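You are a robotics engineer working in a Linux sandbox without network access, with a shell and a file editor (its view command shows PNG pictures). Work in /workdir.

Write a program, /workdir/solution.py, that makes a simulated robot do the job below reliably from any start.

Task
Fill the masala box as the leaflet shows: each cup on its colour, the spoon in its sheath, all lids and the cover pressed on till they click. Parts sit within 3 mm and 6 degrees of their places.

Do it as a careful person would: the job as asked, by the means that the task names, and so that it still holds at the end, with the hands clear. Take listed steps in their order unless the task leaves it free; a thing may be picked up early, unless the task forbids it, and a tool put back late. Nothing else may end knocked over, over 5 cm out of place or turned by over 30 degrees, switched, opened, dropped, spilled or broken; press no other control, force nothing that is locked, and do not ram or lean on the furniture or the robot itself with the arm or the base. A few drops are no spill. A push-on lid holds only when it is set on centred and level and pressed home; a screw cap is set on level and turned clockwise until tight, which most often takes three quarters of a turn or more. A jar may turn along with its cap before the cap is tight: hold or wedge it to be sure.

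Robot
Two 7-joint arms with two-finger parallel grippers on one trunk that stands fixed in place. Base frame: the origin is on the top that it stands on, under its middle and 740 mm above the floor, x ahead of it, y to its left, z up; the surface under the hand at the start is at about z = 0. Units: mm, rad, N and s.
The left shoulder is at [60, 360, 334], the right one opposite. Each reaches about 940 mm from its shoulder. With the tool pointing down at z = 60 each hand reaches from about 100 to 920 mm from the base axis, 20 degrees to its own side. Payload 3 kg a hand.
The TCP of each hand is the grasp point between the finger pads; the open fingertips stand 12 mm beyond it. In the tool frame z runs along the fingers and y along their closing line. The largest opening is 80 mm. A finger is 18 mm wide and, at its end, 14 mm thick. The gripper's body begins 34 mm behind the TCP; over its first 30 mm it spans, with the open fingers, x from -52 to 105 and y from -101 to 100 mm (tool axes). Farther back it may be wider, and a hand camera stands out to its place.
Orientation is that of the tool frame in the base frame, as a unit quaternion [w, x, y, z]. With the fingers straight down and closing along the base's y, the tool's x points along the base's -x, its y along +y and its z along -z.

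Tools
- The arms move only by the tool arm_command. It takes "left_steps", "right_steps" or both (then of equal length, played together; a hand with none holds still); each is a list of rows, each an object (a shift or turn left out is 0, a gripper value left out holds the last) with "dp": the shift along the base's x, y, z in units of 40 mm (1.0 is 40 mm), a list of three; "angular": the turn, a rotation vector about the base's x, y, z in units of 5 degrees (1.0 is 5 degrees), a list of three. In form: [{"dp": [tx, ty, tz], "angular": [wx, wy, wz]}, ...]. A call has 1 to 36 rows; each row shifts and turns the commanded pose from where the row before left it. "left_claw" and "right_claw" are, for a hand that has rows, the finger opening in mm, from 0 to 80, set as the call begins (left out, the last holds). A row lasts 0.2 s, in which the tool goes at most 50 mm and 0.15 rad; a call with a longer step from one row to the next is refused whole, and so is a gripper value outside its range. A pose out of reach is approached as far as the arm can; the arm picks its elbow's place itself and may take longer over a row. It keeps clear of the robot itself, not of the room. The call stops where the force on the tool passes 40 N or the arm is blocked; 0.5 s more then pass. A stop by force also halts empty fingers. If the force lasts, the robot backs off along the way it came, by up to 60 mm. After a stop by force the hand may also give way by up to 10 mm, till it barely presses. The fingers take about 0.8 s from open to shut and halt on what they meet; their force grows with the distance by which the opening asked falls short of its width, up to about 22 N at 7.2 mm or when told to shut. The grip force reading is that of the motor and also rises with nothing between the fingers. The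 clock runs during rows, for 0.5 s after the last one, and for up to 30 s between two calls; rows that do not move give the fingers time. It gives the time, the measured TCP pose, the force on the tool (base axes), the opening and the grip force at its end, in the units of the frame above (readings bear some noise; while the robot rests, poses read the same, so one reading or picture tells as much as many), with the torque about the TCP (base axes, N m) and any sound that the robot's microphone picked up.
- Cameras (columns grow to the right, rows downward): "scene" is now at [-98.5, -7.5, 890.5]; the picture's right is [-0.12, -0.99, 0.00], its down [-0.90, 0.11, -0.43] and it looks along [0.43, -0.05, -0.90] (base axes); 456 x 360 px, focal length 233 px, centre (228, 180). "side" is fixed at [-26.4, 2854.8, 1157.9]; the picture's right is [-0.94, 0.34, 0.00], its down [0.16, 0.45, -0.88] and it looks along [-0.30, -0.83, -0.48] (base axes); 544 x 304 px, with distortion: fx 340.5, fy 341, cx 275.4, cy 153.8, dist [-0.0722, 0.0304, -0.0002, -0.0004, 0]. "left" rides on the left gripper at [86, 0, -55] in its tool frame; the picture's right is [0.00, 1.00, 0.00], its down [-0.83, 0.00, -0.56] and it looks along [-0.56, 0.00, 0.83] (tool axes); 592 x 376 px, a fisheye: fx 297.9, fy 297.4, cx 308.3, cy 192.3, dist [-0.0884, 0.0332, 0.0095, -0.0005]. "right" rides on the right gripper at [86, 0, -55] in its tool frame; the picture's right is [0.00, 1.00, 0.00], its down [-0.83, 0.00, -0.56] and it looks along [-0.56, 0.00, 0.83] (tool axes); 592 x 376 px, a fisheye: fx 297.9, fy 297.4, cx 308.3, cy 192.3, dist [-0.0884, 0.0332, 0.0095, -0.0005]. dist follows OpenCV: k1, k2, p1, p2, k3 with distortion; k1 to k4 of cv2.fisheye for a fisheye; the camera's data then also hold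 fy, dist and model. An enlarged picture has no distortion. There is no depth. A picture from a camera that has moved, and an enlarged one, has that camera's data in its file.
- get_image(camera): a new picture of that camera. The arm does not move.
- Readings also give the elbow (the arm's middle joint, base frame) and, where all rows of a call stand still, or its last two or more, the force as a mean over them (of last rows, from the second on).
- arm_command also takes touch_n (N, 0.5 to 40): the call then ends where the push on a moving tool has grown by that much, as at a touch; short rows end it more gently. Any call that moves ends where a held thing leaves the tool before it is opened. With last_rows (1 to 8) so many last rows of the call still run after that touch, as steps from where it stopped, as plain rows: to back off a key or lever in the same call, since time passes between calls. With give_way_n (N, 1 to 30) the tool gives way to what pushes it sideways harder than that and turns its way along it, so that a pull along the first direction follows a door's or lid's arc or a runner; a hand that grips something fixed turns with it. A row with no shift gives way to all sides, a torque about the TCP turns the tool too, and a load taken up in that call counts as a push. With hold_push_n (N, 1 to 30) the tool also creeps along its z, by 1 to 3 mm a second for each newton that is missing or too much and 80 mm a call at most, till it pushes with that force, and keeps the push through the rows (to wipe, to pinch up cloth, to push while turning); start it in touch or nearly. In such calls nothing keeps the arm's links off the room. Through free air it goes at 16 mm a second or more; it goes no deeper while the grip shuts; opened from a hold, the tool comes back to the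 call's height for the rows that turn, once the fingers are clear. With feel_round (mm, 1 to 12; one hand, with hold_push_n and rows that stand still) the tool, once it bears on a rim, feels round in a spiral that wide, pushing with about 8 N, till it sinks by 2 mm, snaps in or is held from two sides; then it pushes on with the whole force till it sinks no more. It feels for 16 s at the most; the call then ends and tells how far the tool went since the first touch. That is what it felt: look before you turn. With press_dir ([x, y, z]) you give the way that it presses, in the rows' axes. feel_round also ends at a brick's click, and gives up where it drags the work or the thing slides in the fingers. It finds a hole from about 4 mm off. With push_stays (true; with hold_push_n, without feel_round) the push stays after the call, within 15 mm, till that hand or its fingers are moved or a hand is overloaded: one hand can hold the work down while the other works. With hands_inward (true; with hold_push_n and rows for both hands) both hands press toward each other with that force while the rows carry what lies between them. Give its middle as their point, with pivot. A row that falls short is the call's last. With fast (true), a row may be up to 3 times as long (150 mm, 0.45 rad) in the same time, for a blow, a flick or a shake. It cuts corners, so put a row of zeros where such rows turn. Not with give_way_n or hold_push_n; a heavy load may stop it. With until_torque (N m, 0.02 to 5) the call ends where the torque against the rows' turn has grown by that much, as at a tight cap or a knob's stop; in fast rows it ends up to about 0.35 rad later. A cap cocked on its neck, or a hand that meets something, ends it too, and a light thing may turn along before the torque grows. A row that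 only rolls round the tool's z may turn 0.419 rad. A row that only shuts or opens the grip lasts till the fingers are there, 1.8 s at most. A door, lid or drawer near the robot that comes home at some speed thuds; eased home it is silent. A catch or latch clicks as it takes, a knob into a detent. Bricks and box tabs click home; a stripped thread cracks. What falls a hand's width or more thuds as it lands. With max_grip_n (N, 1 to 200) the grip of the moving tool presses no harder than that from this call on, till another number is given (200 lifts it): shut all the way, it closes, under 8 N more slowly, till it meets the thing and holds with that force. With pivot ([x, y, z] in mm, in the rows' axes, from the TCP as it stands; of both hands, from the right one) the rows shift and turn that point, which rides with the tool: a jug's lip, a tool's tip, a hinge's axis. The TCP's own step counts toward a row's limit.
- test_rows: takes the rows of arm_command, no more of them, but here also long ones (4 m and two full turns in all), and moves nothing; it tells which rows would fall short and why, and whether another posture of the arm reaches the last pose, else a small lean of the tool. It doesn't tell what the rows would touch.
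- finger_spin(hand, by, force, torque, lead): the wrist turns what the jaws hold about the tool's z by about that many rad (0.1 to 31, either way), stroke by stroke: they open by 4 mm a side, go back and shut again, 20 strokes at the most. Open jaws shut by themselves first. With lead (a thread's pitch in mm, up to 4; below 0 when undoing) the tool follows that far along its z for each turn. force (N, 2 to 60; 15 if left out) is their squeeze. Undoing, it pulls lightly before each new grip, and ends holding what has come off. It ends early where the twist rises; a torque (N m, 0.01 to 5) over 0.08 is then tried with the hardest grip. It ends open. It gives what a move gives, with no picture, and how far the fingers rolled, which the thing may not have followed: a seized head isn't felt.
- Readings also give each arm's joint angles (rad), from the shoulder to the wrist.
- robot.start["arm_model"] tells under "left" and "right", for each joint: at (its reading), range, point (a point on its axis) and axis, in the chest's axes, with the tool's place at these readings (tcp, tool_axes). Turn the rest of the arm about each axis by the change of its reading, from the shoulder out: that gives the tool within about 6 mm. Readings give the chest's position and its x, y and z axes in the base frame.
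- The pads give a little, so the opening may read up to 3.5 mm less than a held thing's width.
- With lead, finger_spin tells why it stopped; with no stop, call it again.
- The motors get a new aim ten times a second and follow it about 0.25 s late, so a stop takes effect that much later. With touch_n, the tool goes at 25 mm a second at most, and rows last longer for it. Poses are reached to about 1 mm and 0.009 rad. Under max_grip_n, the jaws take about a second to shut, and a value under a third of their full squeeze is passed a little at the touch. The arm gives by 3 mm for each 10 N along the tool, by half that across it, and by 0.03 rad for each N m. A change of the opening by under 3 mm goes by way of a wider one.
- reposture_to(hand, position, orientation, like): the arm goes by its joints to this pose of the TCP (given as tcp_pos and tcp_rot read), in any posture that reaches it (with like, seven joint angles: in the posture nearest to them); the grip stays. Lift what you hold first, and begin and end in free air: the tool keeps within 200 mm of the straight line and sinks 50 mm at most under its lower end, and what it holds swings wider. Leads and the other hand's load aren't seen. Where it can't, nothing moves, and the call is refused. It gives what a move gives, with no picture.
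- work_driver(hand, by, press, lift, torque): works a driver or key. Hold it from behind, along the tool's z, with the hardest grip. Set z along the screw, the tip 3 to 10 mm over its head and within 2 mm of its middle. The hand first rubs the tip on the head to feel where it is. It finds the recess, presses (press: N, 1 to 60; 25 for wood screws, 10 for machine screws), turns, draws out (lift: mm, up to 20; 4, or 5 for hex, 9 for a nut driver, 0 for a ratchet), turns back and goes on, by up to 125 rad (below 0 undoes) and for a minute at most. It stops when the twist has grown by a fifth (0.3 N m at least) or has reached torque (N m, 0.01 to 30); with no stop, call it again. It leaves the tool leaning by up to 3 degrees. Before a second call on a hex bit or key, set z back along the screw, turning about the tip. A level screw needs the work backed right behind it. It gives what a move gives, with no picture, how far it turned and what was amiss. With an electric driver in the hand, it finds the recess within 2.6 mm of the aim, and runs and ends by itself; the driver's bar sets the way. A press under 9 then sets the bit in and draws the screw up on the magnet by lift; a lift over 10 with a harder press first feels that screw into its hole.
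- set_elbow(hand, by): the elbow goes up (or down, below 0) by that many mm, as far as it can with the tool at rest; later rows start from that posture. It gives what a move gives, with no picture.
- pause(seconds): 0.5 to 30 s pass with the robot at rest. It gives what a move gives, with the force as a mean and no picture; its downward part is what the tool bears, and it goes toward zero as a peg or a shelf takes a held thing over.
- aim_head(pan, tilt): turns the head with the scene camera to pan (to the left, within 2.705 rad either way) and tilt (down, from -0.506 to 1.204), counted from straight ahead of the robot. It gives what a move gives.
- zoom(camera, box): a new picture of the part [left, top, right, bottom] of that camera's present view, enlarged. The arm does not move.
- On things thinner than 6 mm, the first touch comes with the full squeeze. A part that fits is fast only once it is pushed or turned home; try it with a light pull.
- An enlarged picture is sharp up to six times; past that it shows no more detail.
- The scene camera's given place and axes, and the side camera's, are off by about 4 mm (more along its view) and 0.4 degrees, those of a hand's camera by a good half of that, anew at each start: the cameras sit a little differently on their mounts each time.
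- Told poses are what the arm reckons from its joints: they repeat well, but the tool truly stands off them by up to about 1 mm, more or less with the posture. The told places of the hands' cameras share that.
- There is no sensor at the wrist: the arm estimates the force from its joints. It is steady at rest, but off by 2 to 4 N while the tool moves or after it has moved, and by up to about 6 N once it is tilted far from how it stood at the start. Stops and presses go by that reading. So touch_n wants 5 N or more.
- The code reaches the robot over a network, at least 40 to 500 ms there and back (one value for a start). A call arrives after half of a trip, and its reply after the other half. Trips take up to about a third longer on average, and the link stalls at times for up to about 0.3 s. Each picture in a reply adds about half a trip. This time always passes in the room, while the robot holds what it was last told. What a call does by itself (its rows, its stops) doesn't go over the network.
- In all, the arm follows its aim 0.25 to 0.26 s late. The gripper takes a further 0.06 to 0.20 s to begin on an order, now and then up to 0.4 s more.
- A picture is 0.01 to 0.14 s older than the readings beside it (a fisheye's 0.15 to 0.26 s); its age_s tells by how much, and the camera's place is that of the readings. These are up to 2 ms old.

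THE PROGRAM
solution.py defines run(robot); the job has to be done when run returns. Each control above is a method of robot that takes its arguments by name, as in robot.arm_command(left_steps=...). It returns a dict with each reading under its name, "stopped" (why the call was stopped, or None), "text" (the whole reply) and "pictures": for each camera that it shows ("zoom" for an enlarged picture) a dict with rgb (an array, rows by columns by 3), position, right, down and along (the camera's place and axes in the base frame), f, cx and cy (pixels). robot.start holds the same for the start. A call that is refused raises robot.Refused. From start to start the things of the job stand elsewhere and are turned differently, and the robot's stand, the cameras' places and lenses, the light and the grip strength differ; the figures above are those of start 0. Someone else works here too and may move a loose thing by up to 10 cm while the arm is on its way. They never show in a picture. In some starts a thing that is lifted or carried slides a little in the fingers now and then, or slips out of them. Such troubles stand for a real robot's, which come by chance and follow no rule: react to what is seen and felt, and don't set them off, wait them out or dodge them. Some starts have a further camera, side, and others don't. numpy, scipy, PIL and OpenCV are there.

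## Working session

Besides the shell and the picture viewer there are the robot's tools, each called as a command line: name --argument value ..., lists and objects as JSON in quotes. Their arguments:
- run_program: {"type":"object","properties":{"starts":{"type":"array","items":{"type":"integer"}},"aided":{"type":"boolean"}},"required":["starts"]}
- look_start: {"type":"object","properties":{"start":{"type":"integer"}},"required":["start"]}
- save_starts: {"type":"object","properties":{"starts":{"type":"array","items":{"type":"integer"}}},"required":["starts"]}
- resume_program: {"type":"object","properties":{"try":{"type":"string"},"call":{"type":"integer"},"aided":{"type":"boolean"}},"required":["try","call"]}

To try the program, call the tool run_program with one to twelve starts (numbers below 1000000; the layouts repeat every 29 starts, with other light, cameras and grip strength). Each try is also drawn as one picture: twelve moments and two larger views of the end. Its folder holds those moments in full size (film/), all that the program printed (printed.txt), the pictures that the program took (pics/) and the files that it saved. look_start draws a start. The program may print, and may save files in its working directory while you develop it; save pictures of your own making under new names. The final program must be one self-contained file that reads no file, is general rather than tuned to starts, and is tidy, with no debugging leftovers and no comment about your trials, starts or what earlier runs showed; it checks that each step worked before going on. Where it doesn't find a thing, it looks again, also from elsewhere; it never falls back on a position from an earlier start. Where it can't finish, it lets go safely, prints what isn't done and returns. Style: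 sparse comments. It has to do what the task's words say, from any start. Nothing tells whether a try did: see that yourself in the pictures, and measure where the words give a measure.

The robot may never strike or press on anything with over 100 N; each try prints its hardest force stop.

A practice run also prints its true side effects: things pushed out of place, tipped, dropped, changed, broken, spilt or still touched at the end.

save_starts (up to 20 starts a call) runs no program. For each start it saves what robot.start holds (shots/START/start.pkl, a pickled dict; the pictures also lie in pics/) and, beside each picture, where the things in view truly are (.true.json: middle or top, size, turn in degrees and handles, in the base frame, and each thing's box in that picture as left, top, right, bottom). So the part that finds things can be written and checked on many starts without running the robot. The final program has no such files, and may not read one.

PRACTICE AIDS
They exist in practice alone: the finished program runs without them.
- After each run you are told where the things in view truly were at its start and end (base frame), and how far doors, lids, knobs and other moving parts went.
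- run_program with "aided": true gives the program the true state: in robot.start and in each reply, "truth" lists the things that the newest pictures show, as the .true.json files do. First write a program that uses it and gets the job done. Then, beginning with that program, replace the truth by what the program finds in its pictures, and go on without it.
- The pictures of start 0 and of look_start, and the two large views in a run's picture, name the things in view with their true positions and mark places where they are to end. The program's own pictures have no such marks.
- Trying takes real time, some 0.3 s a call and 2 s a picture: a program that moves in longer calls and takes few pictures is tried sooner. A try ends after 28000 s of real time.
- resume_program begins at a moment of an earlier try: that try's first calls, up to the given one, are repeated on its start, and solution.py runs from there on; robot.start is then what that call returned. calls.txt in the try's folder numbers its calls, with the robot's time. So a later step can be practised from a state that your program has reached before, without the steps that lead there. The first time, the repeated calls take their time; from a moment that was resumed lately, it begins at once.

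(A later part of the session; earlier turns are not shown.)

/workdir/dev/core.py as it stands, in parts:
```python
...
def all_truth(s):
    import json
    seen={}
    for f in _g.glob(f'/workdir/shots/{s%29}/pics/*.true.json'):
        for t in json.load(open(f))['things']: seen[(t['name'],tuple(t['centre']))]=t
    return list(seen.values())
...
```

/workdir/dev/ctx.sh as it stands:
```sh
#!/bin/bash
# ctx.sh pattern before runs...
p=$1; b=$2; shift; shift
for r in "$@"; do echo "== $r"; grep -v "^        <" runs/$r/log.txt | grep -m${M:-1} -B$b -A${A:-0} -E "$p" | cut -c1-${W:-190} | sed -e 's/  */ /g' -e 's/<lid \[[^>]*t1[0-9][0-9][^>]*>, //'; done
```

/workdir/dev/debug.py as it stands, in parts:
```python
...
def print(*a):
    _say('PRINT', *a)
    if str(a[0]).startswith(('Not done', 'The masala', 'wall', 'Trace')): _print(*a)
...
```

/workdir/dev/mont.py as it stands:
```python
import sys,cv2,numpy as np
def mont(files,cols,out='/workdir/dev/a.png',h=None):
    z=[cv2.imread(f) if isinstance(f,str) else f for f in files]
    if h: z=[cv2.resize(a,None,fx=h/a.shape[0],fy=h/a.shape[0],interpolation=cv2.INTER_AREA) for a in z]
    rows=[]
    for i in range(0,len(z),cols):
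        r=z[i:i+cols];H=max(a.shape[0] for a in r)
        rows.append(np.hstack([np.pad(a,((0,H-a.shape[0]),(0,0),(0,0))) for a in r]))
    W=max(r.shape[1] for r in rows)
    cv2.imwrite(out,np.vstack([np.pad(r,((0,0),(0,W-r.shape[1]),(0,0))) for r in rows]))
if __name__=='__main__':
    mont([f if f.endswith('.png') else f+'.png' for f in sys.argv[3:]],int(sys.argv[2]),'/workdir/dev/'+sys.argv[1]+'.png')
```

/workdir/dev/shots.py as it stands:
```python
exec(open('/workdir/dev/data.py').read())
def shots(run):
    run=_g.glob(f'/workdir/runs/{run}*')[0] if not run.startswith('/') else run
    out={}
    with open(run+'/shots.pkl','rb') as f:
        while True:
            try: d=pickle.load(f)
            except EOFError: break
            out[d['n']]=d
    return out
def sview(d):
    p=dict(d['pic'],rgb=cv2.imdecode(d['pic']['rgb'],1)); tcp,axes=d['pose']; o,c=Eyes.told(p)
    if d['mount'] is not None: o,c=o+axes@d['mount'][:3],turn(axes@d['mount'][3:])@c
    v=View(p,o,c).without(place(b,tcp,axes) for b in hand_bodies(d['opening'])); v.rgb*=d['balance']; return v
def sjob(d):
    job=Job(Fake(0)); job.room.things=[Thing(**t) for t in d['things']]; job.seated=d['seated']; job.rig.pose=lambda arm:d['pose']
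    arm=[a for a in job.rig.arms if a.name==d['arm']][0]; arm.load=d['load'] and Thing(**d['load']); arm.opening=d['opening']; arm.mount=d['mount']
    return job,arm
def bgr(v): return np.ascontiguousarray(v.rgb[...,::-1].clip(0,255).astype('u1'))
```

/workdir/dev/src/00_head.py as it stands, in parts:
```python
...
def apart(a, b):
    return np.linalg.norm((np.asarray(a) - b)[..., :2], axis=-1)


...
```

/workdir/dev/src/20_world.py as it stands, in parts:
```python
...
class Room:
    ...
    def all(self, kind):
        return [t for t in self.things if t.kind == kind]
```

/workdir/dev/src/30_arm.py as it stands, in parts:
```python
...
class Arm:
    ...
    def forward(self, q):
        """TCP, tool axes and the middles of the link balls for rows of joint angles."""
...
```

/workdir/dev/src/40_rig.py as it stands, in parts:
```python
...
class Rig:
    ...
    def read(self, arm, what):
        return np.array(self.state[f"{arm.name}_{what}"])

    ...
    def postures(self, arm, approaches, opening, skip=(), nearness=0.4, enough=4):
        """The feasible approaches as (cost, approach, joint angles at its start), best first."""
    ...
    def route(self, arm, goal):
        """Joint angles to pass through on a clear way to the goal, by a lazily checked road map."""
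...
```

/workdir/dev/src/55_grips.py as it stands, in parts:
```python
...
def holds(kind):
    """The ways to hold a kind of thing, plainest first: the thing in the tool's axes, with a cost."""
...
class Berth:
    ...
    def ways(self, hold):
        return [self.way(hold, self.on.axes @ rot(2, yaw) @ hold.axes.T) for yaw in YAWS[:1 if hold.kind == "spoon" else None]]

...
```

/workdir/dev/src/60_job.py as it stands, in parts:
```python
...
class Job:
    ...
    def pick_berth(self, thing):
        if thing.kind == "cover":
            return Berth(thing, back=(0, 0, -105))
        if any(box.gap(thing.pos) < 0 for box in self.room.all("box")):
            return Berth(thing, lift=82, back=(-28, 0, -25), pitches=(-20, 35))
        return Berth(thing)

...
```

```bash
cd /workdir; cat dev/data.py dev/core.py; cat dev/t20.py dev/t21.py
```

```text
exec(open('/workdir/dev/core.py').read())
RUNS=sorted(_g.glob('/workdir/runs/01[12]_start*'))
def dset(r): return pickle.load(open(r+'/data.pkl','rb'))
def mkview(d):
    p=d['pic']; v=View(p,np.array(p['position']),np.array([p['right'],p['down'],p['along']]).T).without([place(b,*d['pose']) for b in hand_bodies(d['opening'])])
    if v.fisheye is not None:
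        c=np.median(v.colour(place(np.array([(11,s*(d['opening']/2+y),z) for s in (1,-1) for y in np.linspace(13,20,5) for z in np.linspace(-16,-24,5)],float),*d['pose'])),0); v.rgb*=c.mean()/c
    return v
def full_truth(D):
    seen={}
    for T in [d['truth'] for d in D]+[all_truth(D[0]['layout'])]:
        for t in T or []:
            if not any(u['name']==t['name'] and np.linalg.norm(np.subtract(u['centre'],t['centre']))<8 for u in seen.values()): seen[len(seen)]=t
    return list(seen.values())
sys.path.insert(0,'/workdir/dev')
from mont import mont
def draw(v,t,shape=None,k=1,im=None,col=(0,255,0)):
    if im is None: im=cv2.resize(v.rgb[...,::-1].clip(0,255).astype('u1'),None,fx=k,fy=k,interpolation=cv2.INTER_CUBIC)
    P,n,seen=outline(v,SHAPES[t.kind] if shape is None else shape,t.pos,t.axes); uv=v.project(P); ok=v.sample(v.clear,uv)>.5
    for p,s,o in zip(uv,seen,ok):
        if s>.3: cv2.circle(im,tuple((((p+.5)*k-.5)*8).round().astype(int).tolist()),8,col if o else (0,0,255),-1,cv2.LINE_AA,3)
    return im
def crop(im,c,h):
    c=np.round(c).astype(int); return np.pad(im,((h,h),(h,h),(0,0)))[max(c[1],0):max(c[1],0)+2*h,max(c[0],0):max(c[0],0)+2*h]
import glob as _g, pickle, time, os, sys
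for _f in sorted(_g.glob('/workdir/dev/src/*.py')): exec(compile(open(_f).read(),_f,'exec'))
np.set_printoptions(precision=2,suppress=True,linewidth=160)
def truth_things(T):
    out=[]
    for t in T:
        k={'masala box':'box','cup lid':'lid','spice spoon':'spoon','window cover':'cover'}.get(t['name'],'cup' if t['name'].endswith(' cup') else None)
        if k: out.append(Thing(k,np.array(t['centre'])-[0,0,SIZE[k][1]/2],axes=rot(2,np.radians(t['yaw']+90)),spice=t['name'].split()[0] if k=='cup' else None))
    return out
def all_truth(s):
    import json
    seen={}
    for f in _g.glob(f'/workdir/shots/{s%29}/pics/*.true.json'):
        for t in json.load(open(f))['things']: seen[(t['name'],tuple(t['centre']))]=t
    return list(seen.values())
OFFS={s:0 for s in (0,7,11,20,23)}; OFFS.update({s:-200 for s in (2,6,10,14,15,18,22,24,25)}); OFFS[27]=-150
def truth_room(s):
    o=OFFS.get(s%29,-100); dx=-50 if s%29==27 else 0
    return Room(truth_things(all_truth(s)),800+dx,-720+o,(545+dx,-255+o,165+o))
class Fake:
    Refused=RuntimeError
    def __init__(s,n): s.start=pickle.load(open(f'/workdir/shots/{n}/start.pkl','rb'))
def which_start(robot):
    p=np.array(robot.start['left_tcp_pos'])
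    box=[t for t in robot.start['truth'] if t['name']=='salt cup'][0]['centre']
    return min(range(29),key=lambda s:np.linalg.norm(np.array([t for t in all_truth(s) if t['name']=='salt cup'][0]['centre'])-box))
def extra(s): return [l for l in s['text'].split('\n') if not l.startswith(('left_','right_','chest','head','time','left j','right j'))]
def park(rig,arm):
    p=np.array([380,560,380.]) if arm.name=='left' else np.array([390,-470,400.])
    rig.travel(arm,rig.postures(arm,[Approach(tool_down(0),p,p)],nearness=0)[0][2])
def keep(name,r,cam,rig=None):
    p=r['pictures'][cam]
    cv2.imwrite(name+'.png',p['rgb'][...,::-1])
    pickle.dump(dict(pic=p,truth=r.get('truth'),state=rig and {k:v for k,v in rig.state.items() if k!='pictures'}),open(name+'.pkl','wb'))
    return p
exec(open('/workdir/dev/core.py').read())
R=pickle.load(open('/workdir/dev/rooms.pkl','rb'))
pitch=lambda h:round(np.degrees(np.arctan2(h.axis[0],-h.axis[2])))
for s,r in R.items():
    job=Job(Fake(s)); vars(job.room).update(r); job.room.things=[Thing(**t) for t in r['things']]; job.room.things.append(replace(job.one('holder'),kind='spoon')); t0=time.time(); out=[]
    box=job.one('box'); b=Berth(box,SHEATH,32); a,h,t=job.choose([job.one('spoon')],partial(job.effort,berth=b)); out.append(('spoon',a and a.name[0],a and pitch(h)))
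    job.room.things.remove(job.one('spoon'))
    for sp in SEATS:
        seat=Berth(box,SEATS[sp],82,(-28,0,-25),(-20,35)); cb=Berth(job.cup(sp),LID_ON_CUP*UP,back=(-8,0,-70),pitches=(-5,55))
        def onward(arm,hold):
            e=job.effort(arm,hold,cb); return e+(e<np.inf and min(job.effort(arm,replace(hold,kind='capped',pos=hold.at(-30)),seat),4))
        a,h,t=job.choose(job.room.all('lid'),onward); tag=''
        if not a:
            can=any(job.effort(arm,hold,cb)<np.inf for hold,_ in holds('lid') for arm in job.rig.arms)
            a,h,t=job.choose(job.room.all('lid'),lambda a,h:0); tag='SHIFT lid' if can else 'SHIFT CUP'
            if not a: out.append((sp,'NOLID')); continue
        elif job.effort(a,replace(h,kind='capped',pos=h.at(-30)),seat)>6: tag='regrip'
        out.append((sp[:3],a.name[0],pitch(h),tag)); job.room.things.remove(t); job.room.things.remove(job.cup(sp))
    b=Berth(box,COVER_ON_BOX*UP,30,(0,0,-60),(-5,20)); a,h,t=job.choose([job.one('cover')],partial(job.effort,berth=b)); out.append(('cover',a and a.name[0],a and pitch(h)))
    print(s,' | '.join(' '.join(map(str,o)).strip() for o in out),[t.pos for t,_ in zip(job.free_spots(33),range(2))],'%.0fs'%(time.time()-t0),flush=True)
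exec(open('/workdir/dev/core.py').read())
R=pickle.load(open('/workdir/dev/rooms.pkl','rb'))
pitch=lambda h:round(np.degrees(np.arctan2(h.axis[0],-h.axis[2])))
for s,r in R.items():
    job=Job(Fake(s)); vars(job.room).update(r); job.room.things=[Thing(**t) for t in r['things']]; job.room.things.append(replace(job.one('holder'),kind='spoon'))
    for t in job.room.things: t.pos[2]=max(t.pos[2],0)
    for t in job.room.all('lid')+job.room.all('cup'):
        b=job.pick_berth(t) if t.kind=='lid' else Berth(t,LID_ON_CUP*UP,back=(-8,0,-70),pitches=(-5,55))
        e=np.array([[job.effort(a,h,b)+c for h,c in holds('lid')] for a in job.rig.arms])
        if e.min()>4.5:
            base=[apart(t.pos,a.shoulder) for a in job.rig.arms]+[apart(t.pos,np.array([-10,0,0]))]; a=job.rig.arms[np.argmin(base[:2])]
            near=min((apart(t.pos,u.pos)-SIZE[u.kind][0],u.kind) for u in job.room.things if u is not t)
            print(s,t.kind,t.pos,'tilt %.0f'%np.degrees(t.tilt),'outward lean %.0f'%np.degrees(np.arcsin(t.axis@unit((t.pos-a.shoulder)*[1,1,0]))),np.round(base),'near %.0f %s'%near,e.min(0))
print(list(PITCH_COSTS))
```

```bash
cd /workdir; cat > dev/t23.py <<'E'
exec(open('/workdir/dev/shots.py').read())
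def dev(arm,a,b):
    p=arm.forward(np.linspace(a,b,41))[0]; d=p[-1]-p[0]; t=np.clip((p-p[0])@d/(d@d+1e-9),0,1)
    lin=np.linspace(p[0],p[-1],41)
    return round(np.linalg.norm(p-p[0]-t[:,None]*d,axis=1).max()), round(np.linalg.norm(p-lin,axis=1).max()), round(min(p[0,2],p[-1,2])-p[:,2].min())
for run,n,side,pos in (('014_start0',175,0,(167,-251)),('014_start1',265,0,(222,-313))):
    S=shots(run); d=S[max(k for k in S if k<=n)]; job,_=sjob(d); rig=job.rig; arm=rig.arms[side]; arm.load=None
    rig.joints=lambda a:a.rest
    lid=min(job.room.all('lid'),key=lambda t:apart(t.pos,np.r_[pos,0]))
    hold=holds('lid')[2][0]; b=job.pick_berth(lid)
    for c,way,q in rig.postures(arm,b.ways(hold),30,b.skip)[:6]:
        try: r=[arm.rest]+rig.route(arm,q)
        except NoWay as e: print(e); continue
        print(run,round(c,1),q,[dev(arm,a,b) for a,b in zip(r,r[1:])])
E
python dev/t23.py
```

```text
014_start0 3.1 [1.14 0.62 0.11 1.77 0.51 0.99 0.89] [(261, 269, 0)]
```

```bash
cd /workdir; M=1 A=9 W=220 dev/ctx.sh "lid was missed" 8 014_start0 014_start11 014_start14 014_start2 014_start3 014_start7
```

```text
== 014_start0
[105 191] fill (chilli)
[105 191] choose -> (right, <lid [302.9 390.9 8.4] t1.0 s0.82>) pitch 15
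[105 191] pick (right, <lid [302.9 390.9 8.4] t1.0 s0.82>)
[106 195] grip -> 29.7 
[110 200] measure -> <lid [303.9 390. 12.1] t0.0 s0.81> err [ 0.9 -1. 0.1] tilt 0
[112 206] lower -> -1.0 way [303.9 390. 38.5] lean 15 yaw -20 off [-0.3 -0.2 -1. ] F [0.7 0.4 0.3]
[113 207] grip -> 0.0 
[114 209] grip -> 30.0 
[115 211] PRINT chilli cup capped and seated: the lid was missed
[115 211] clear_hands ()
[116 213] fill (chilli)
[116 213] choose -> (right, <lid [191.1 156. 0.7] t10.0 s0.69>) pitch 15
[116 213] pick (right, <lid [191.1 156. 0.7] t10.0 s0.69>)
[121 221] measure -> <lid [194. 154. 6.5] t12.9 s0.79> err [ 1.3 -1. 0.2] tilt 13
[123 226] lower -> 0.3 way [188.1 154. 32.2] lean 2 yaw 0 off [-0.6 0.9 0.2] F [-0.4 1.7 0.5]
[124 228] grip -> 12.7 
[125 230] press_on (right, B<cup chilli [410.4 254.9 10.6] t5.7 s0.80>, 12)
[129 234] measure_load -> None [-7.8 -0.7 25.1] ax [14.8 -0. ] s0.72 err [ 1.2 -0.9 0.7] tilt 6
== 014_start11
[105 208] fill (chilli)
[105 208] choose -> (left, <lid [ 278. -214.1 8.5] t1.6 s0.84>) pitch 30
[105 208] pick (left, <lid [ 278. -214.1 8.5] t1.6 s0.84>)
[106 211] grip -> 30.1 
[110 215] measure -> <lid [ 275.8 -211.8 12.2] t0.0 s0.76> err [-1.2 0.2 0.2] tilt 0
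[112 221] lower -> -1.0 way [ 275.8 -211.8 39.6] lean 30 yaw -20 off [-0.3 0. -1. ] F [0.6 0.9 0. ]
[113 222] grip -> 0.0 
[114 224] grip -> 30.1 
[115 226] PRINT chilli cup capped and seated: the lid was missed
[115 226] clear_hands ()
[116 228] fill (chilli)
[116 228] choose -> (left, <lid [ 275.8 -211.8 12.2] t0.0 s0.84>) pitch 30
[116 228] pick (left, <lid [ 275.8 -211.8 12.2] t0.0 s0.84>)
[120 233] measure -> None 
[120 233] search (left, <lid [ 275.8 -211.8 12.2] t0.0 s0.84>)
[127 242] measure -> <lid [ 282.3 -273.1 12.2] t0.0 s0.81> err [-1.7 -0.1 0.2] tilt 0
[129 248] lower -> -0.2 way [ 282.3 -273.1 39.6] lean 30 yaw -20 off [ 1. -0.1 -0.2] F [-0.2 0.1 1.1]
[130 249] grip -> 12.7 
== 014_start14
[134 207] fill (pepper)
[134 207] choose -> (left, <lid [259. 133.8 3.4] t2.0 s0.84>) pitch 15
[134 207] pick (left, <lid [259. 133.8 3.4] t2.0 s0.84>)
[135 210] grip -> 29.6 
[141 219] measure -> <lid [258.5 137.1 12. ] t0.0 s0.72> err [-0.5 1.1 0. ] tilt 0
[143 223] lower -> -0.4 way [258.5 137.1 38.4] lean 15 yaw -40 off [ 0.3 0.3 -0.4] F [1.4 1. 0.3]
[144 225] grip -> 0.0 
[145 226] grip -> 30.0 
[146 228] PRINT pepper cup capped and seated: the lid was missed
[146 228] clear_hands ()
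[147 229] fill (pepper)
[147 229] choose -> (left, <lid [258.5 137.1 12. ] t0.0 s0.84>) pitch 15
[147 229] pick (left, <lid [258.5 137.1 12. ] t0.0 s0.84>)
[151 233] measure -> None 
[151 233] search (left, <lid [258.5 137.1 12. ] t0.0 s0.84>)
[159 244] measure -> <lid [263.5 58.9 12.1] t0.0 s0.75> err [-0.5 0.9 0.1] tilt 0
[163 246] measure -> <lid [263.8 59.3 12. ] t0.0 s0.76> err [-0.2 1.3 -0. ] tilt 0
[165 251] lower -> -0.2 way [263.8 59.3 38.4] lean 15 yaw -80 off [ 0.3 0. -0.2] F [ 1.4 -1.3 -0.5]
== 014_start2
[164 283] choose -> (left, <lid [178.2 -39.1 0. ] t1.0 s0.86>) pitch 0
[164 283] pick (left, <lid [178.2 -39.1 0. ] t1.0 s0.86>)
[165 286] grip -> 30.4 
[169 290] measure -> <lid [180.2 -41. 0. ] t0.0 s0.78> err [0.2 1. 0. ] tilt 0
[173 294] measure -> <lid [180.1 -41.1 -0.1] t0.0 s0.79> err [ 0.1 0.9 -0.1] tilt 0
[175 298] lower -> 0.9 way [180.1 -41.1 24.4] lean 0 yaw 140 off [ 0. -0. 0.9] F [ 0.1 -0.1 1. ]
[176 300] grip -> 0.0 
[177 301] grip -> 30.1 
[178 303] PRINT cardamom cup capped and seated: the lid was missed
[178 303] clear_hands ()
[179 304] fill (cardamom)
[179 304] choose -> (left, <lid [180.1 -41.1 -0.1] t0.0 s0.86>) pitch 0
[179 304] pick (left, <lid [180.1 -41.1 -0.1] t0.0 s0.86>)
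[183 309] measure -> None 
[183 309] search (left, <lid [180.1 -41.1 -0.1] t0.0 s0.86>)
[186 314] PRINT cardamom cup capped and seated: the left arm cannot get there
[186 314] clear_hands ()
[186 314] survey ()
== 014_start3
[ 77 145] fill (salt)
[ 77 145] choose -> (left, <lid [176.3 35.8 0. ] t1.1 s0.80>) pitch 15
[ 77 145] pick (left, <lid [176.3 35.8 0. ] t1.1 s0.80>)
[ 78 148] grip -> 29.9 
[ 82 154] measure -> <lid [175.9 36.7 -0.2] t0.0 s0.80> err [-0.1 -0.3 -0.2] tilt 0
[ 84 159] lower -> 0.6 way [175.9 36.7 26.2] lean 15 yaw -40 off [ 0.2 -0.4 0.6] F [ 0.1 -1.3 1. ]
[ 85 161] grip -> 0.0 
[ 86 162] grip -> 30.0 
[ 87 164] PRINT salt cup capped and seated: the lid was missed
[ 87 164] clear_hands ()
[ 88 166] fill (salt)
[ 88 166] choose -> (right, <lid [246. 200.9 7.3] t1.1 s0.86>) pitch 15
[ 88 166] pick (right, <lid [246. 200.9 7.3] t1.1 s0.86>)
[ 89 170] grip -> 29.6 
[ 94 179] measure -> <lid [244.6 204.4 12. ] t0.0 s0.76> err [-0.4 0.4 0. ] tilt 0
[ 96 184] lower -> 0.1 way [244.6 204.4 38.5] lean 15 yaw -0 off [-0.7 -0.1 0.1] F [-0.5 0.4 0.9]
[ 97 186] grip -> 12.5 
[ 98 188] press_on (right, B<cup salt [389.2 74. 13. ] t2.3 s0.76>, 12)
== 014_start7
[ 76 124] fill (salt)
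[ 76 124] choose -> (right, <lid [320.5 138.2 9.4] t0.7 s0.81>) pitch 15
[ 76 124] pick (right, <lid [320.5 138.2 9.4] t0.7 s0.81>)
[ 77 126] grip -> 29.8 
[ 82 132] measure -> <lid [325. 134.5 12.1] t0.0 s0.71> err [ 1. -0.5 0.1] tilt 0
[ 84 137] lower -> 0.5 way [325. 134.5 38.5] lean 15 yaw 60 off [-0.1 -0.9 0.5] F [ 1.9 -1.8 1.4]
[ 85 138] grip -> 0.0 
[ 86 139] grip -> 30.1 
[ 87 141] PRINT salt cup capped and seated: the lid was missed
[ 87 141] clear_hands ()
[ 88 142] fill (salt)
[ 88 142] choose -> (right, <lid [325. 134.5 12.1] t0.0 s0.81>) pitch 15
[ 88 142] pick (right, <lid [325. 134.5 12.1] t0.0 s0.81>)
[ 92 146] measure -> None 
[ 92 146] search (right, <lid [325. 134.5 12.1] t0.0 s0.81>)
[ 99 153] measure -> <lid [377.4 172.1 12.1] t0.0 s0.74> err [ 0.4 -0.9 0.1] tilt 0
[101 158] lower -> -0.0 way [377.4 172.1 38.5] lean 15 yaw 100 off [ 0.5 -0.3 -0. ] F [ 1.1 -2.1 0.2]
[102 159] grip -> 12.6 
```

```bash
cd /workdir; M=1 A=1 W=220 dev/ctx.sh "cannot be made out" 9 014_start0 014_start1 014_start3 014_start4; M=1 A=3 W=220 dev/ctx.sh "stopped on its way" 9 014_start4;  M=1 A=22 W=220 dev/ctx.sh "slipped" 9 014_start4
```

```text
== 014_start0
[218 412] press_on (left, B<cup cardamom [432.3 436.7 0. ] t6.8 s0.79>, 12)
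[223 419] measure_load -> None [-13.2 0.1 24. ] ax [28.6 0.4] s0.79 err [ 0. 0.4 -0.3] tilt 7
[223 419] measure -> <cup cardamom [439.2 432.2 -0.9] t20.9 s0.75> err [ 3.6 -4.1 -2.6] tilt 0
[227 425] measure_load -> None [-12.7 0.3 23.6] ax [28.5 0.5] s0.73 err [-0.4 -0. 1. ] tilt 20
[227 425] measure -> <cup cardamom [431.1 441.1 0. ] t0.0 s0.80> err [ 0.1 0.1 -0.5] tilt 0
[231 429] measure_load -> None [-12.7 0.3 23.8] ax [28.5 0.3] s0.79 err [-0.1 -0.6 0.8] tilt 0
[231 429] measure -> <cup cardamom [436.3 440.1 -1.3] t9.6 s0.74> err [ 2.3 -0.6 -2.1] tilt 0
[235 434] measure_load -> None [-13.2 0.1 24. ] ax [28.4 0.4] s0.72 err [0.5 0.6 0.6] tilt 9
[235 434] measure -> <cup cardamom [446.4 440.4 -0.4] t27.0 s0.74> err [ 7. -0.3 -2.9] tilt 0
[235 434] PRINT cardamom cup capped and seated: the cup cannot be made out
[235 434] clear_hands ()
== 014_start1
[117 196] press_on (left, B<cup chilli [199.9 18.4 2.4] t16.6 s0.76>, 12)
[121 201] measure_load -> None [-13.8 -0.8 22.9] ax [28.6 0.3] s0.73 err [-1.1 -0.4 -0.3] tilt 16
[121 201] measure -> <cup chilli [198.2 18.1 7.4] t16.2 s0.73> err [-1.4 -2.4 0.2] tilt 17
[126 207] measure_load -> None [-14.6 -1. 23.6] ax [29.1 -0.1] s0.69 err [-0.4 -0.2 -0.2] tilt 16
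[126 207] measure -> <cup chilli [200.1 24.3 7.7] t17.4 s0.88> err [-0.4 0.7 0.3] tilt 17
[130 210] measure_load -> None [-14.2 -0.6 23.6] ax [28.9 0.3] s0.72 err [-0.4 0.5 -0.6] tilt 17
[130 210] measure -> <cup chilli [199.7 17.7 7.5] t18.8 s0.76> err [-0.6 -2.4 0. ] tilt 17
[134 214] measure_load -> None [-14.1 -0.8 23.6] ax [28.9 0.7] s0.75 err [-1. -0.1 -0.7] tilt 18
[134 214] measure -> <cup chilli [199.6 23.9 7.3] t16.9 s0.87> err [-0.7 0.6 -0. ] tilt 17
[134 214] PRINT chilli cup capped and seated: the cup cannot be made out
[134 214] clear_hands ()
== 014_start3
[158 303] press_on (right, B<cup pepper [323.4 327.8 4.2] t18.1 s0.83>, 12)
[162 306] measure_load -> None [-14.7 -0.3 23.3] ax [29.1 0. ] s0.78 err [0.4 0.5 0.4] tilt 18
[162 306] measure -> <cup pepper [311.8 314.8 8. ] t17.9 s0.81> err [-0.1 0.5 0.6] tilt 18
[166 311] measure_load -> None [-14.9 -0.4 23.4] ax [29.4 0.4] s0.84 err [ 0.8 0.3 -0.2] tilt 18
[166 311] measure -> <cup pepper [308. 313.7 9.4] t22.4 s0.77> err [-1.8 0.4 1.5] tilt 18
[171 318] measure_load -> None [-15.2 -0.6 23.5] ax [29.4 0.6] s0.84 err [ 0.1 -0.6 -0.2] tilt 22
[171 318] measure -> <cup pepper [305. 312.8 8.4] t25.0 s0.83> err [-3.1 -0.4 0.2] tilt 18
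[177 331] measure_load -> None [-15.8 -0.4 23.1] ax [29.5 -0.3] s0.80 err [ 0. -0.2 0.5] tilt 24
[177 331] measure -> <cup pepper [312.6 316. 9.2] t17.1 s0.82> err [0.4 1.5 1.9] tilt 18
[177 331] PRINT pepper cup capped and seated: the cup cannot be made out
[177 331] clear_hands ()
== 014_start4
[209 371] press_on (right, B<cup turmeric [344.4 3.3 6.1] t25.8 s0.80>, 12)
[213 376] measure_load -> None [-14.3 1. 22.9] ax [28.4 -0.3] s0.73 err [-0.1 0.8 0.2] tilt 26
[213 376] measure -> <cup turmeric [334.6 0.6 9.5] t19.9 s0.63> err [-3.7 -2.6 -0.1] tilt 25
[217 379] measure_load -> None [-14.5 0.7 24. ] ax [28.5 -0. ] s0.80 err [-0. -0.2 1.1] tilt 20
[217 379] measure -> <cup turmeric [342.9 6.7 10.6] t25.2 s0.83> err [-0.1 -0.2 0.4] tilt 25
[221 383] measure_load -> None [-14.6 0.7 24. ] ax [28.5 0. ] s0.77 err [-0.1 0.5 0.1] tilt 25
[221 383] measure -> <cup turmeric [344.9 11.4 14.1] t34.8 s0.73> err [0.7 2. 2.2] tilt 25
[226 390] measure_load -> None [-14.8 0.5 24.2] ax [28.3 -0.3] s0.76 err [-0.2 0.4 0.5] tilt 35
[226 390] measure -> <cup turmeric [351.1 9.8 9.4] t34.1 s0.65> err [ 3.3 1.6 -2.3] tilt 25
[226 390] PRINT turmeric cup capped and seated: the cup cannot be made out
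[226 390] clear_hands ()
== 014_start4
[189 337] lower -> 0.5 way [ 397.8 -125.2 60.1] lean 15 yaw 79 off [ 0.6 -0.3 0.5] F [1.1 0.5 1.9]
[190 339] grip -> 22.6 
[193 343] confirm -> None <capped cardamom [ 397.9 -124.2 4.3] t0.4 s0.79> off [ 0.8 -0.2 0.3] err [-0.1 0.7 -0.2] tilt 0
[193 343] fill (turmeric)
[193 343] choose -> (right, <lid [214.7 235. 9.1] t23.1 s0.69>) pitch 30
[193 343] pick (right, <lid [214.7 235. 9.1] t23.1 s0.69>)
[194 346] grip -> 29.5 
[199 352] measure -> <lid [212.7 235.3 10.6] t20.7 s0.80> err [ 0.5 0.3 -0.1] tilt 21
[200 355] ! arm_command ["right hand out of reach, approached as far as the arm can: row 5 (row 5: the arm would meet the robot's body; short by 4.0 mm and 0.0 rad)"]
[200 355] PRINT turmeric cup capped and seated: the right hand was stopped on its way in
[200 355] clear_hands ()
[201 357] fill (turmeric)
[201 357] choose -> (right, <lid [212.7 235.3 10.6] t20.7 s0.69>) pitch 30
== 014_start4
[396 678] grip -> 22.6 
[397 681] choose -> (left, <capped [-14.6 0. 54.5] t165.0 s0.00>, <capped coriander [364.3 59.8 10. ] t0.5 s0.59>) pitch 15
[397 681] pick (left, <capped [-14.6 0. 54.5] t165.0 s0.00>, <capped coriander [364.3 59.8 10. ] t0.5 s0.59>)
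[398 683] grip -> 29.6 
[402 686] measure -> <capped coriander [369.6 60. 12. ] t0.0 s0.80> err [ 0.6 -1. -0.5] tilt 0
[404 691] lower -> 0.2 way [369.6 60. 68.4] lean 15 yaw -40 off [0.3 0.1 0.2] F [-1.9 -0.1 0. ]
[405 692] grip -> 12.5 
[406 694] set_in (left, B<box [ 397.3 -189.9 0.2] t0.0 y-0.9 s0.74>)
[407 697] ! reposture_to stopped (left hand): the held thing left the tool; the commanded pose is now the measured one []
[407 697] PRINT coriander cup capped and seated: the capped slipped out of the left hand
[407 697] clear_hands ()
[408 698] grip -> 26.0 
[408 698] survey ()
[504 873] survey -> None 
[504 873] fill (coriander)
[504 873] PRINT coriander cup capped and seated: the coriander cup is not to be seen
[504 873] clear_hands ()
[504 873] survey ()
[601 1051] survey -> None 
[601 1051] fill (coriander)
[601 1051] PRINT coriander cup capped and seated: the coriander cup is not to be seen
[601 1051] clear_hands ()
[601 1051] survey ()
[698 1229] survey -> None 
[698 1229] fill (coriander)
[698 1229] PRINT coriander cup capped and seated: the coriander cup is not to be seen
[698 1229] clear_hands ()
[698 1229] survey ()
[795 1405] survey -> None 
[795 1405] fill (coriander)
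[795 1405] PRINT coriander cup capped and seated: the coriander cup is not to be seen
[795 1405] clear_hands ()
```

```bash
cd /workdir; grep -v "^        <" runs/014_start27/log.txt | grep -m1 -B8 -A22 "was missed" | cut -c1-200; ls runs/014_start27/film
```

```text
[250 511] fill (fenugreek)
[250 511]   choose -> (left, <lid [-20.8   0.   17.4] t130.0 s0.00>, <lid [ 149.5 -252.1    0. ] t0.4 s0.86>) pitch 50
[250 511]   pick (left, <lid [-20.8   0.   17.4] t130.0 s0.00>, <lid [ 149.5 -252.1    0. ] t0.4 s0.86>)
[251 514]     grip -> 30.2 
[256 522]     measure -> <lid [ 147.4 -253.8    0.2] t0.0 s0.66>  err [0.4 0.2 0.2] tilt 0
[258 527]     ! arm_command stopped in row 5 (left hand): TOUCH; the comma []
[258 527]     lower -> 17.8 way [ 147.4 -253.8   27.3] lean 50 yaw 60 off [-1.1  0.3 17.8] F [-2.8 -2.4  2.4]
[259 528]     grip -> 30.2 
[260 530] PRINT fenugreek cup capped and seated: the lid was missed
[260 530] clear_hands ()
[261 532] fill (fenugreek)
[261 532]   choose -> (left, <lid [-20.8   0.   17.4] t130.0 s0.00>, <lid [ 147.4 -253.8    0.2] t0.0 s0.86>) pitch 50
[261 532]   pick (left, <lid [-20.8   0.   17.4] t130.0 s0.00>, <lid [ 147.4 -253.8    0.2] t0.0 s0.86>)
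[265 536]     measure -> <lid [ 147.3 -253.7    0.2] t0.0 s0.59>  err [0.3 0.3 0.2] tilt 0
[267 541]     ! arm_command stopped in row 4 (left hand): TOUCH; the comma []
[267 541]     lower -> 18.4 way [ 147.3 -253.7   27.3] lean 50 yaw 60 off [ 0.2 -0.1 18.4] F [-2.4 -1.2  1.5]
[268 542]     grip -> 30.2 
[269 544] PRINT fenugreek cup capped and seated: the lid was missed
[269 544] clear_hands ()
[270 546] survey ()
[302 608] survey -> None 
[302 608] fill (fenugreek)
[302 608]   choose -> (left, <lid [-20.8   0.   17.4] t130.0 s0.00>, <lid [ 148.2 -255.1    0. ] t1.0 s0.85>) pitch 50
[302 608]   pick (left, <lid [-20.8   0.   17.4] t130.0 s0.00>, <lid [ 148.2 -255.1    0. ] t1.0 s0.85>)
[308 623]     measure -> <lid [ 147.4 -253.8    0.2] t0.0 s0.60>  err [0.4 0.2 0.2] tilt 0
[310 628]     ! arm_command stopped in row 5 (left hand): TOUCH; the comma []
[310 628]     lower -> 18.1 way [ 147.4 -253.8   27.3] lean 50 yaw 60 off [-0.3 -0.8 18.1] F [-2.  -1.1  1. ]
[311 629]     grip -> 30.2 
[312 631] PRINT fenugreek cup capped and seated: the lid was missed
[312 631] clear_hands ()
[313 633] survey ()
00_0s.png
01_34s.png
02_66s.png
03_103s.png
04_145s.png
05_214s.png
06_299s.png
07_416s.png
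08_573s.png
09_675s.png
10_792s.png
11_912s.png
```

```bash
cd /workdir; M=2 A=25 W=200 dev/ctx.sh "slipped" 6 014_start22; sed -n 404,409p runs/014_start4/calls.txt; sed -n 386,391p runs/014_start22/calls.txt;  sed -n 544,549p runs/014_start22/calls.txt; cat dev/t22.py
```

```text
== 014_start22
[381 643] pick (left, <capped [-14.6 0. 54.5] t165.0 s0.00>, <capped fenugreek [335.6 18.9 11.7] t0.3 s0.69>)
[382 645] grip -> 30.4 
[386 648] measure -> <capped fenugreek [339.4 15.8 12.2] t0.0 s0.76> err [-1.6 -1.2 -0.3] tilt 0
[388 653] lower -> 0.3 way [339.4 15.8 68.7] lean 15 yaw -60 off [ 0.2 -0.1 0.3] F [-2.8 -1.4 2.8]
[389 654] grip -> 12.2 
[390 656] ! arm_command stopped in row 7 (left hand): the held thing left the tool; the commanded pose is now the measured one []
[390 656] PRINT fenugreek cup capped and seated: the capped slipped out of the left hand
[390 656] clear_hands ()
[391 658] grip -> 25.9 
[391 658] survey ()
[422 716] survey -> None 
[422 716] fill (fenugreek)
[422 716] choose -> (left, <capped [-14.6 0. 54.5] t165.0 s0.00>, <capped fenugreek [337.4 14.5 9.3] t0.9 s0.82>) pitch 15
[422 716] pick (left, <capped [-14.6 0. 54.5] t165.0 s0.00>, <capped fenugreek [337.4 14.5 9.3] t0.9 s0.82>)
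[423 720] grip -> 30.1 
[428 728] measure -> <capped fenugreek [336.3 15.6 12.2] t0.0 s0.76> err [-1.7 -1.4 -0.3] tilt 0
[430 733] lower -> -0.2 way [336.3 15.6 68.7] lean 15 yaw -40 off [ 0.1 0.1 -0.2] F [ 0. -1.8 2.2]
[431 734] grip -> 12.6 
[432 736] set_in (left, B<box [ 371.3 -246.2 -0.9] t0.0 y-0.4 s0.83>)
[436 740] measure_load -> None [-13. 0.3 53.6] ax [14.5 -1.3] s0.74 err [-2. -1.8 0.9] tilt 1
[436 740] measure -> <box [ 369.8 -246.5 -0. ] t0.0 y0.1 s0.85> err [-2.2 -1.5 -0. ] tilt 0 yaw 0.0
[438 748] ! arm_command stopped in row 22 (left hand): TOUCH; the comm []
[438 748] lower -> 1.0 way [ 315.1 -277.4 59.1] lean 15 yaw 19 off [-0.1 -0.2 1. ] F [ 0.6 -2.5 2.8]
[439 749] grip -> 22.8 
[442 754] confirm -> None <capped fenugreek [ 314.3 -279. 4.6] t0.2 s0.76> off [-0.2 -0.4 0.6] err [-1.7 -0.9 0.1] tilt 0
[442 754] fill (coriander)
[442 754] choose -> (left, <lid [ 307.5 -393.9 4.2] t18.6 s0.83>) pitch 15
[442 754] pick (left, <lid [ 307.5 -393.9 4.2] t18.6 s0.83>)
[443 756] grip -> 29.7 
[447 761] measure -> <lid [ 305.8 -394.6 10.7] t19.6 s0.73> err [-2.2 -0.6 1. ] tilt 20
[447 761] PRINT coriander cup capped and seated: reposture_to was refused: it found no way there; nothing moved
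[447 761] clear_hands ()
--
[538 927] pick (right, <cover [-7.7 0. 28.9] t165.0 s0.00>, <cover [ 416.7 -545.1 14. ] t0.7 s0.79>)
[539 929] grip -> 45.5 
[544 936] measure -> <cover [ 417.3 -544.4 14.6] t0.4 s0.71> 
[546 942] lower -> -0.6 way [ 417.5 -544.5 44.5] lean 15 yaw -20 off [ 0.4 -0.5 -0.6] F [-0.2 0. -0.2]
[547 944] grip -> 26.9 
[548 946] ! arm_command stopped in row 9 (right hand): the held thing left the tool; the commanded pose is now the measured one []
[548 946] PRINT cover pressed on: the cover slipped out of the right hand
[548 946] clear_hands ()
[549 948] grip -> 25.9 
[549 948] survey ()
[581 998] survey -> None 
[581 998] choose -> (right, <cover [-7.7 0. 28.9] t165.0 s0.00>, <cover [ 424.2 -547.8 13.9] t0.7 s0.81>) pitch 15
[581 998] pick (right, <cover [-7.7 0. 28.9] t165.0 s0.00>, <cover [ 424.2 -547.8 13.9] t0.7 s0.81>)
[582 1002] grip -> 45.8 
[586 1005] measure -> <cover [ 425. -547.7 14.7] t0.6 s0.74> 
[588 1010] lower -> 0.0 way [ 425.3 -547.8 44.6] lean 16 yaw 0 off [0.1 0. 0. ] F [0.6 0.4 1.9]
[589 1012] grip -> 26.9 
[590 1014] press_on (right, B<box [ 371.5 -246.5 -1.5] t0.0 y-0.1 s0.83>, 18)
[595 1020] measure_load -> None [-7.6 0.7 28.8] ax [16. -0.2] s0.73
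[595 1020] measure -> <box [ 370.9 -245.5 -0.8] t0.0 y-0.1 s0.73> err [-1.1 -0.5 -0.8] tilt 0 yaw 0.0
[597 1026] ! arm_command stopped in row 12 (right hand): TOUCH; the com ['heard: snap']
[597 1026] lower -> 1.5 way [ 371.7 -246.2 85.9] lean 16 yaw -0 off [-0.4 0.3 1.5] F [ 1.2 0.9 -2.5]
[598 1027] grip -> 35.7 
[601 1030] confirm -> None <cover [ 370.3 -245.7 56.5] t0.9 s0.76> off [-0.6 -0.1 0.3]
[601 1030] clear_hands ()
[603 1036] PRINT The masala box is filled and closed.
[603 1036] PRINT wall 1634 cpu 121 calls 603
404 690.7 s arm_command
405 692.0 s arm_command
406 694.1 s arm_command
407 696.7 s reposture_to
408 697.8 s arm_command
409 701.1 s reposture_to
386 647.9 s zoom
387 650.1 s arm_command
388 652.7 s arm_command
389 654.0 s arm_command
390 656.3 s arm_command
391 657.6 s arm_command
544 936.6 s zoom
545 939.1 s arm_command
546 941.9 s arm_command
547 943.8 s arm_command
548 946.5 s arm_command
549 947.9 s arm_command
exec(open('/workdir/dev/shots.py').read())
S=shots(sys.argv[1]); ims=[]
for n in map(int,sys.argv[2:]):
    d=S[n]; v=sview(d); job,arm=sjob(d); job.measure_load(arm,v); load=arm.load.carried(*d['pose']); box=job.one('box'); w=job.eyes.past_load(arm,v)
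    off=SEATS[load.spice] if load.kind=='capped' else SHEATH
    b0=fit_box(w,replace(box,pos=box.pos*[1,1,0]),job.seated,[8,8,1,0,0,0.1]); b=job.measure(w,Berth(box,off))
    print(n,load.spice,'whole',Berth(b0,off).foot,'near',Berth(b,off).foot,b0.score,b.score,'load',arm.load.pos,np.degrees(arm.load.axis[:2]),arm.load.score)
    im=draw(w,b,np.vstack([SHAPES['rim'],box_inside(w,b,job.seated),raised(SHAPES['sheath'],SHEATH*[1,1,0])]),k=1.5); im=draw(v,load,spoon_shape(v,load) if load.kind=='spoon' else None,k=1.5,im=im,col=(255,255,0)); ims.append(im)
mont(ims,2)
```

View /workdir/runs/014_start4/film.png

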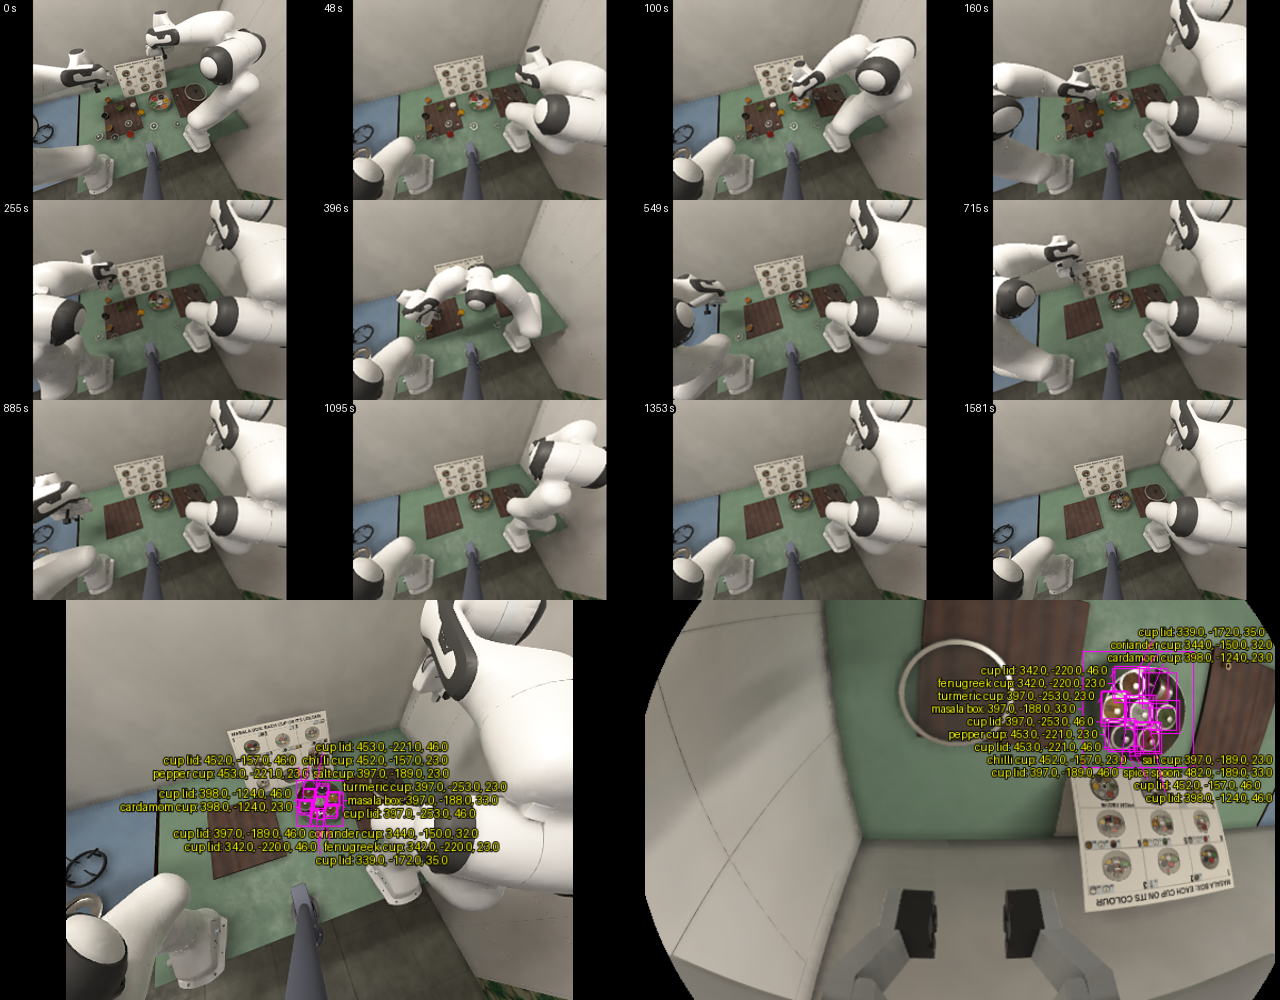

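```bash
cd /workdir; sed -n 1,70p runs/014_start9/log.txt | cut -c1-170; sed -n 118,137p runs/014_start9/log.txt | cut -c1-170; python - <<'E'
exec(open('/workdir/dev/core.py').read())
for t in all_truth(9): print(t['name'],t['centre'],t.get('tilt'))
E
```

```text
[  0   0] survey ()
[ 99 156] survey -> None 
        <box [ 380.  -127.3   -3.1] t0.0 y2.3 s0.76>
        <cover [ 443.1 -550.8   10.3] t5.3 s0.83>
        <cup fenugreek [187.5  32.1   0. ] t3.5 s0.70>
        <cup turmeric [412.9  52.8   9.1] t5.1 s0.78>
        <cup chilli [571.5 294.7  -0. ] t4.1 s0.69>
        <cup coriander [573.3 200.9   0. ] t8.1 s0.71>
        <cup salt [506.6  65.4  12. ] t2.9 s0.68>
        <lid [173.3 287.7   0. ] t2.6 s0.83>
        <lid [325.1  48.9   9.9] t1.2 s0.83>
        <lid [ 221.2 -277.7    0. ] t12.9 s0.84>
        <lid [345.6 355.4   0. ] t0.7 s0.82>
        <lid [ 172.1 -547.5    0. ] t1.7 s0.82>
        <lid [207.3 137.7   6.4] t14.4 s0.77>
        <lid [437.5 249.4  15.3] t4.4 s0.76>
        <holder [254.2  41.1  12. ] t0.0 s0.69>
        <spoon [254.2  41.1  12. ] t0.0 y0.0 s0.69> -795.0 745.0 [ 555. -280.  155.]
[110 175] calibrate -> None left [ 2.2 -0.7  1.6] [ 0.4 -2.8  0.2]
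[121 194] calibrate -> None right [-1.   0.4 -3.2] [-2.1 -1.6  0.2]
[121 194] choose -> (right, <spoon [ 4.3  0.  53.1] t170.0 y180.0 s0.00>, <spoon [254.2  41.1  12. ] t0.0 y0.0 s0.69>) pitch -10
[121 194] pick (right, <spoon [ 4.3  0.  53.1] t170.0 y180.0 s0.00>, <spoon [254.2  41.1  12. ] t0.0 y0.0 s0.69>)
[122 196]   grip -> 28.5 
[127 204]   measure -> <spoon [252.1  45.4  12.5] t0.2 y0.7 s0.48>  err [0.  0.5 0.5] tilt 0 yaw 0.0
[129 208]   lower -> -0.0 way [247.   45.5  65.4] lean 10 yaw 1 off [ 0.4 -0.2 -0. ] F [-1.3  0.  -1.1]
[130 210]   grip -> 15.9 
[131 212] set_in (right, B<box [ 381.9 -123.7    0. ] t0.0 y2.3 s0.76>)
[135 216]   measure_load -> None [ 4.6  0.2 53.6] ax [-11.5  -0. ] s0.62 err [ 0.5  0.2 -0.8] tilt 0 yaw 2.0
[135 216]   measure -> <box [ 381.8 -123.9    0. ] t0.0 y2.3 s0.75>  err [0.8 0.1 0. ] tilt 0 yaw 2.0
[137 220]   lower -> -0.2 way [ 461.3 -121.    57.5] lean 12 yaw 2 off [ 0.1 -1.  -0.2] F [-1.  -0.2 -1.1]
[138 222]   grip -> 25.9 
[141 225] confirm -> None <spoon [ 469.4 -120.2    3.9] t3.8 y3.1 s0.52> off [ 1.9  0.4 -0.1] err [ 0.6  1.2 -0.2] tilt 0 yaw 1.0
[141 225] fill (salt)
[141 225]   choose -> (left, <lid [-6.8  0.  25.5] t165.0 s0.00>, <lid [437.5 249.4  15.3] t4.4 s0.76>) pitch 15
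[141 225]   pick (left, <lid [-6.8  0.  25.5] t165.0 s0.00>, <lid [437.5 249.4  15.3] t4.4 s0.76>)
[142 228]     grip -> 30.3 
[147 234]     measure -> None 
[147 234]     search (left, <lid [437.5 249.4  15.3] t4.4 s0.76>)
[150 237] PRINT salt cup capped and seated: the lid is not where it was seen
[150 237] clear_hands ()
[150 237] survey ()
[246 394] survey -> None 
        <box [ 381.9 -124.3   -1.7] t0.0 y2.3 s0.76>
        <cover [ 442.4 -547.3   12.1] t5.6 s0.83>
        <cup turmeric [410.6  56.7   9.1] t2.8 s0.79>
        <cup fenugreek [193.3  34.1   0. ] t10.4 s0.69>
        <cup chilli [570.8 288.9   3.7] t7.9 s0.75>
        <cup cardamom [436.4 251.3   7.3] t13.2 s0.69>
        <cup coriander [566.  205.2   1.4] t12.8 s0.68>
        <cup salt [506.6  72.2  11. ] t8.3 s0.67>
        <lid [ 171.3 -543.6    0. ] t0.5 s0.86>
        <lid [324.1  49.    8.9] t1.6 s0.86>
        <lid [172.3 286.9   0. ] t2.0 s0.83>
        <lid [344.8 354.2   0. ] t0.7 s0.83>
        <lid [ 223.4 -275.4    0.9] t12.2 s0.84>
        <lid [206.4 136.3   4.9] t15.7 s0.81>
        <lid [486.6 160.2  15.6] t5.3 s0.75>
        <holder [254.2  41.1  12. ] t0.0 s0.69> -790.0 745.0 [ 555. -285.  155.]
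[246 394] fill (salt)
[246 394]   choose -> (left, <lid [-6.8  0.  25.5] t165.0 s0.00>, <lid [486.6 160.2  15.6] t5.3 s0.75>) pitch 15
[246 394]   pick (left, <lid [-6.8  0.  25.5] t165.0 s0.00>, <lid [486.6 160.2  15.6] t5.3 s0.75>)
[251 403]     measure -> None 
[251 403]     search (left, <lid [486.6 160.2  15.6] t5.3 s0.75>)
[254 406] PRINT salt cup capped and seated: the lid is not where it was seen
[254 406] clear_hands ()
[254 406] survey ()
[350 562] survey -> None 
        <box [ 381.9 -124.4   -0.9] t0.0 y2.2 s0.76>
        <cover [ 442.  -547.5   12.2] t5.6 s0.82>
        <cup fenugreek [193.  37.   0.] t8.1 s0.68>
[401 643]     grip -> 23.3 
[404 647]   confirm -> None <capped chilli [436.4 -90.3   4.4] t0.6 s0.74> off [ 0.3 -0.3  0.4] err [ 1.3  0.5 -0.1] tilt 0
[404 647] fill (pepper)
[404 647] PRINT pepper cup capped and seated: the pepper cup is not to be seen
[404 647] clear_hands ()
[404 647] survey ()
[500 811] survey -> None 
        <box [ 382.8 -124.8   -2.2] t0.0 y2.0 s0.73>
        <cover [ 442.3 -547.5   12.5] t5.6 s0.82>
        <cup fenugreek [187.9  35.9   0. ] t3.3 s0.73>
        <cup turmeric [407.3  55.4   4.9] t4.9 s0.73>
        <cup coriander [570.3 205.9  -0. ] t6.7 s0.73>
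        <lid [ 171.3 -543.9    0. ] t1.8 s0.86>
        <lid [344.4 354.4   0. ] t0.7 s0.85>
        <lid [172.  286.8   0. ] t0.5 s0.82>
        <lid [206.1 137.    6.3] t15.3 s0.81>
        <lid [486.2 160.1  15.6] t3.1 s0.76>
        <holder [254.2  41.1  12. ] t0.0 s0.69> -790.0 745.0 [ 555. -285.  155.]
[500 811] fill (pepper)
[500 811] PRINT pepper cup capped and seated: the pepper cup is not to be seen
masala box [381.0, -124.0, 33.0] 0
salt cup [504.0, 69.0, 31.0] 0
turmeric cup [408.0, 55.0, 31.0] 0
pepper cup [487.0, 155.0, 31.0] 0
chilli cup [572.0, 292.0, 19.0] 0
cardamom cup [436.0, 257.0, 31.0] 0
coriander cup [573.0, 204.0, 19.0] 0
fenugreek cup [188.0, 38.0, 19.0] 0
cup lid [323.0, 50.0, 24.0] 0
cup lid [345.0, 355.0, 12.0] 0
cup lid [173.0, 288.0, 12.0] 0
cup lid [203.0, 139.0, 20.0] 17
cup lid [223.0, -271.0, 18.0] 12
window cover [442.0, -549.0, 29.0] 6
masala leaflet [651.0, -67.0, 133.0] 0
spice board [372.0, 155.0, 16.0] 0
```

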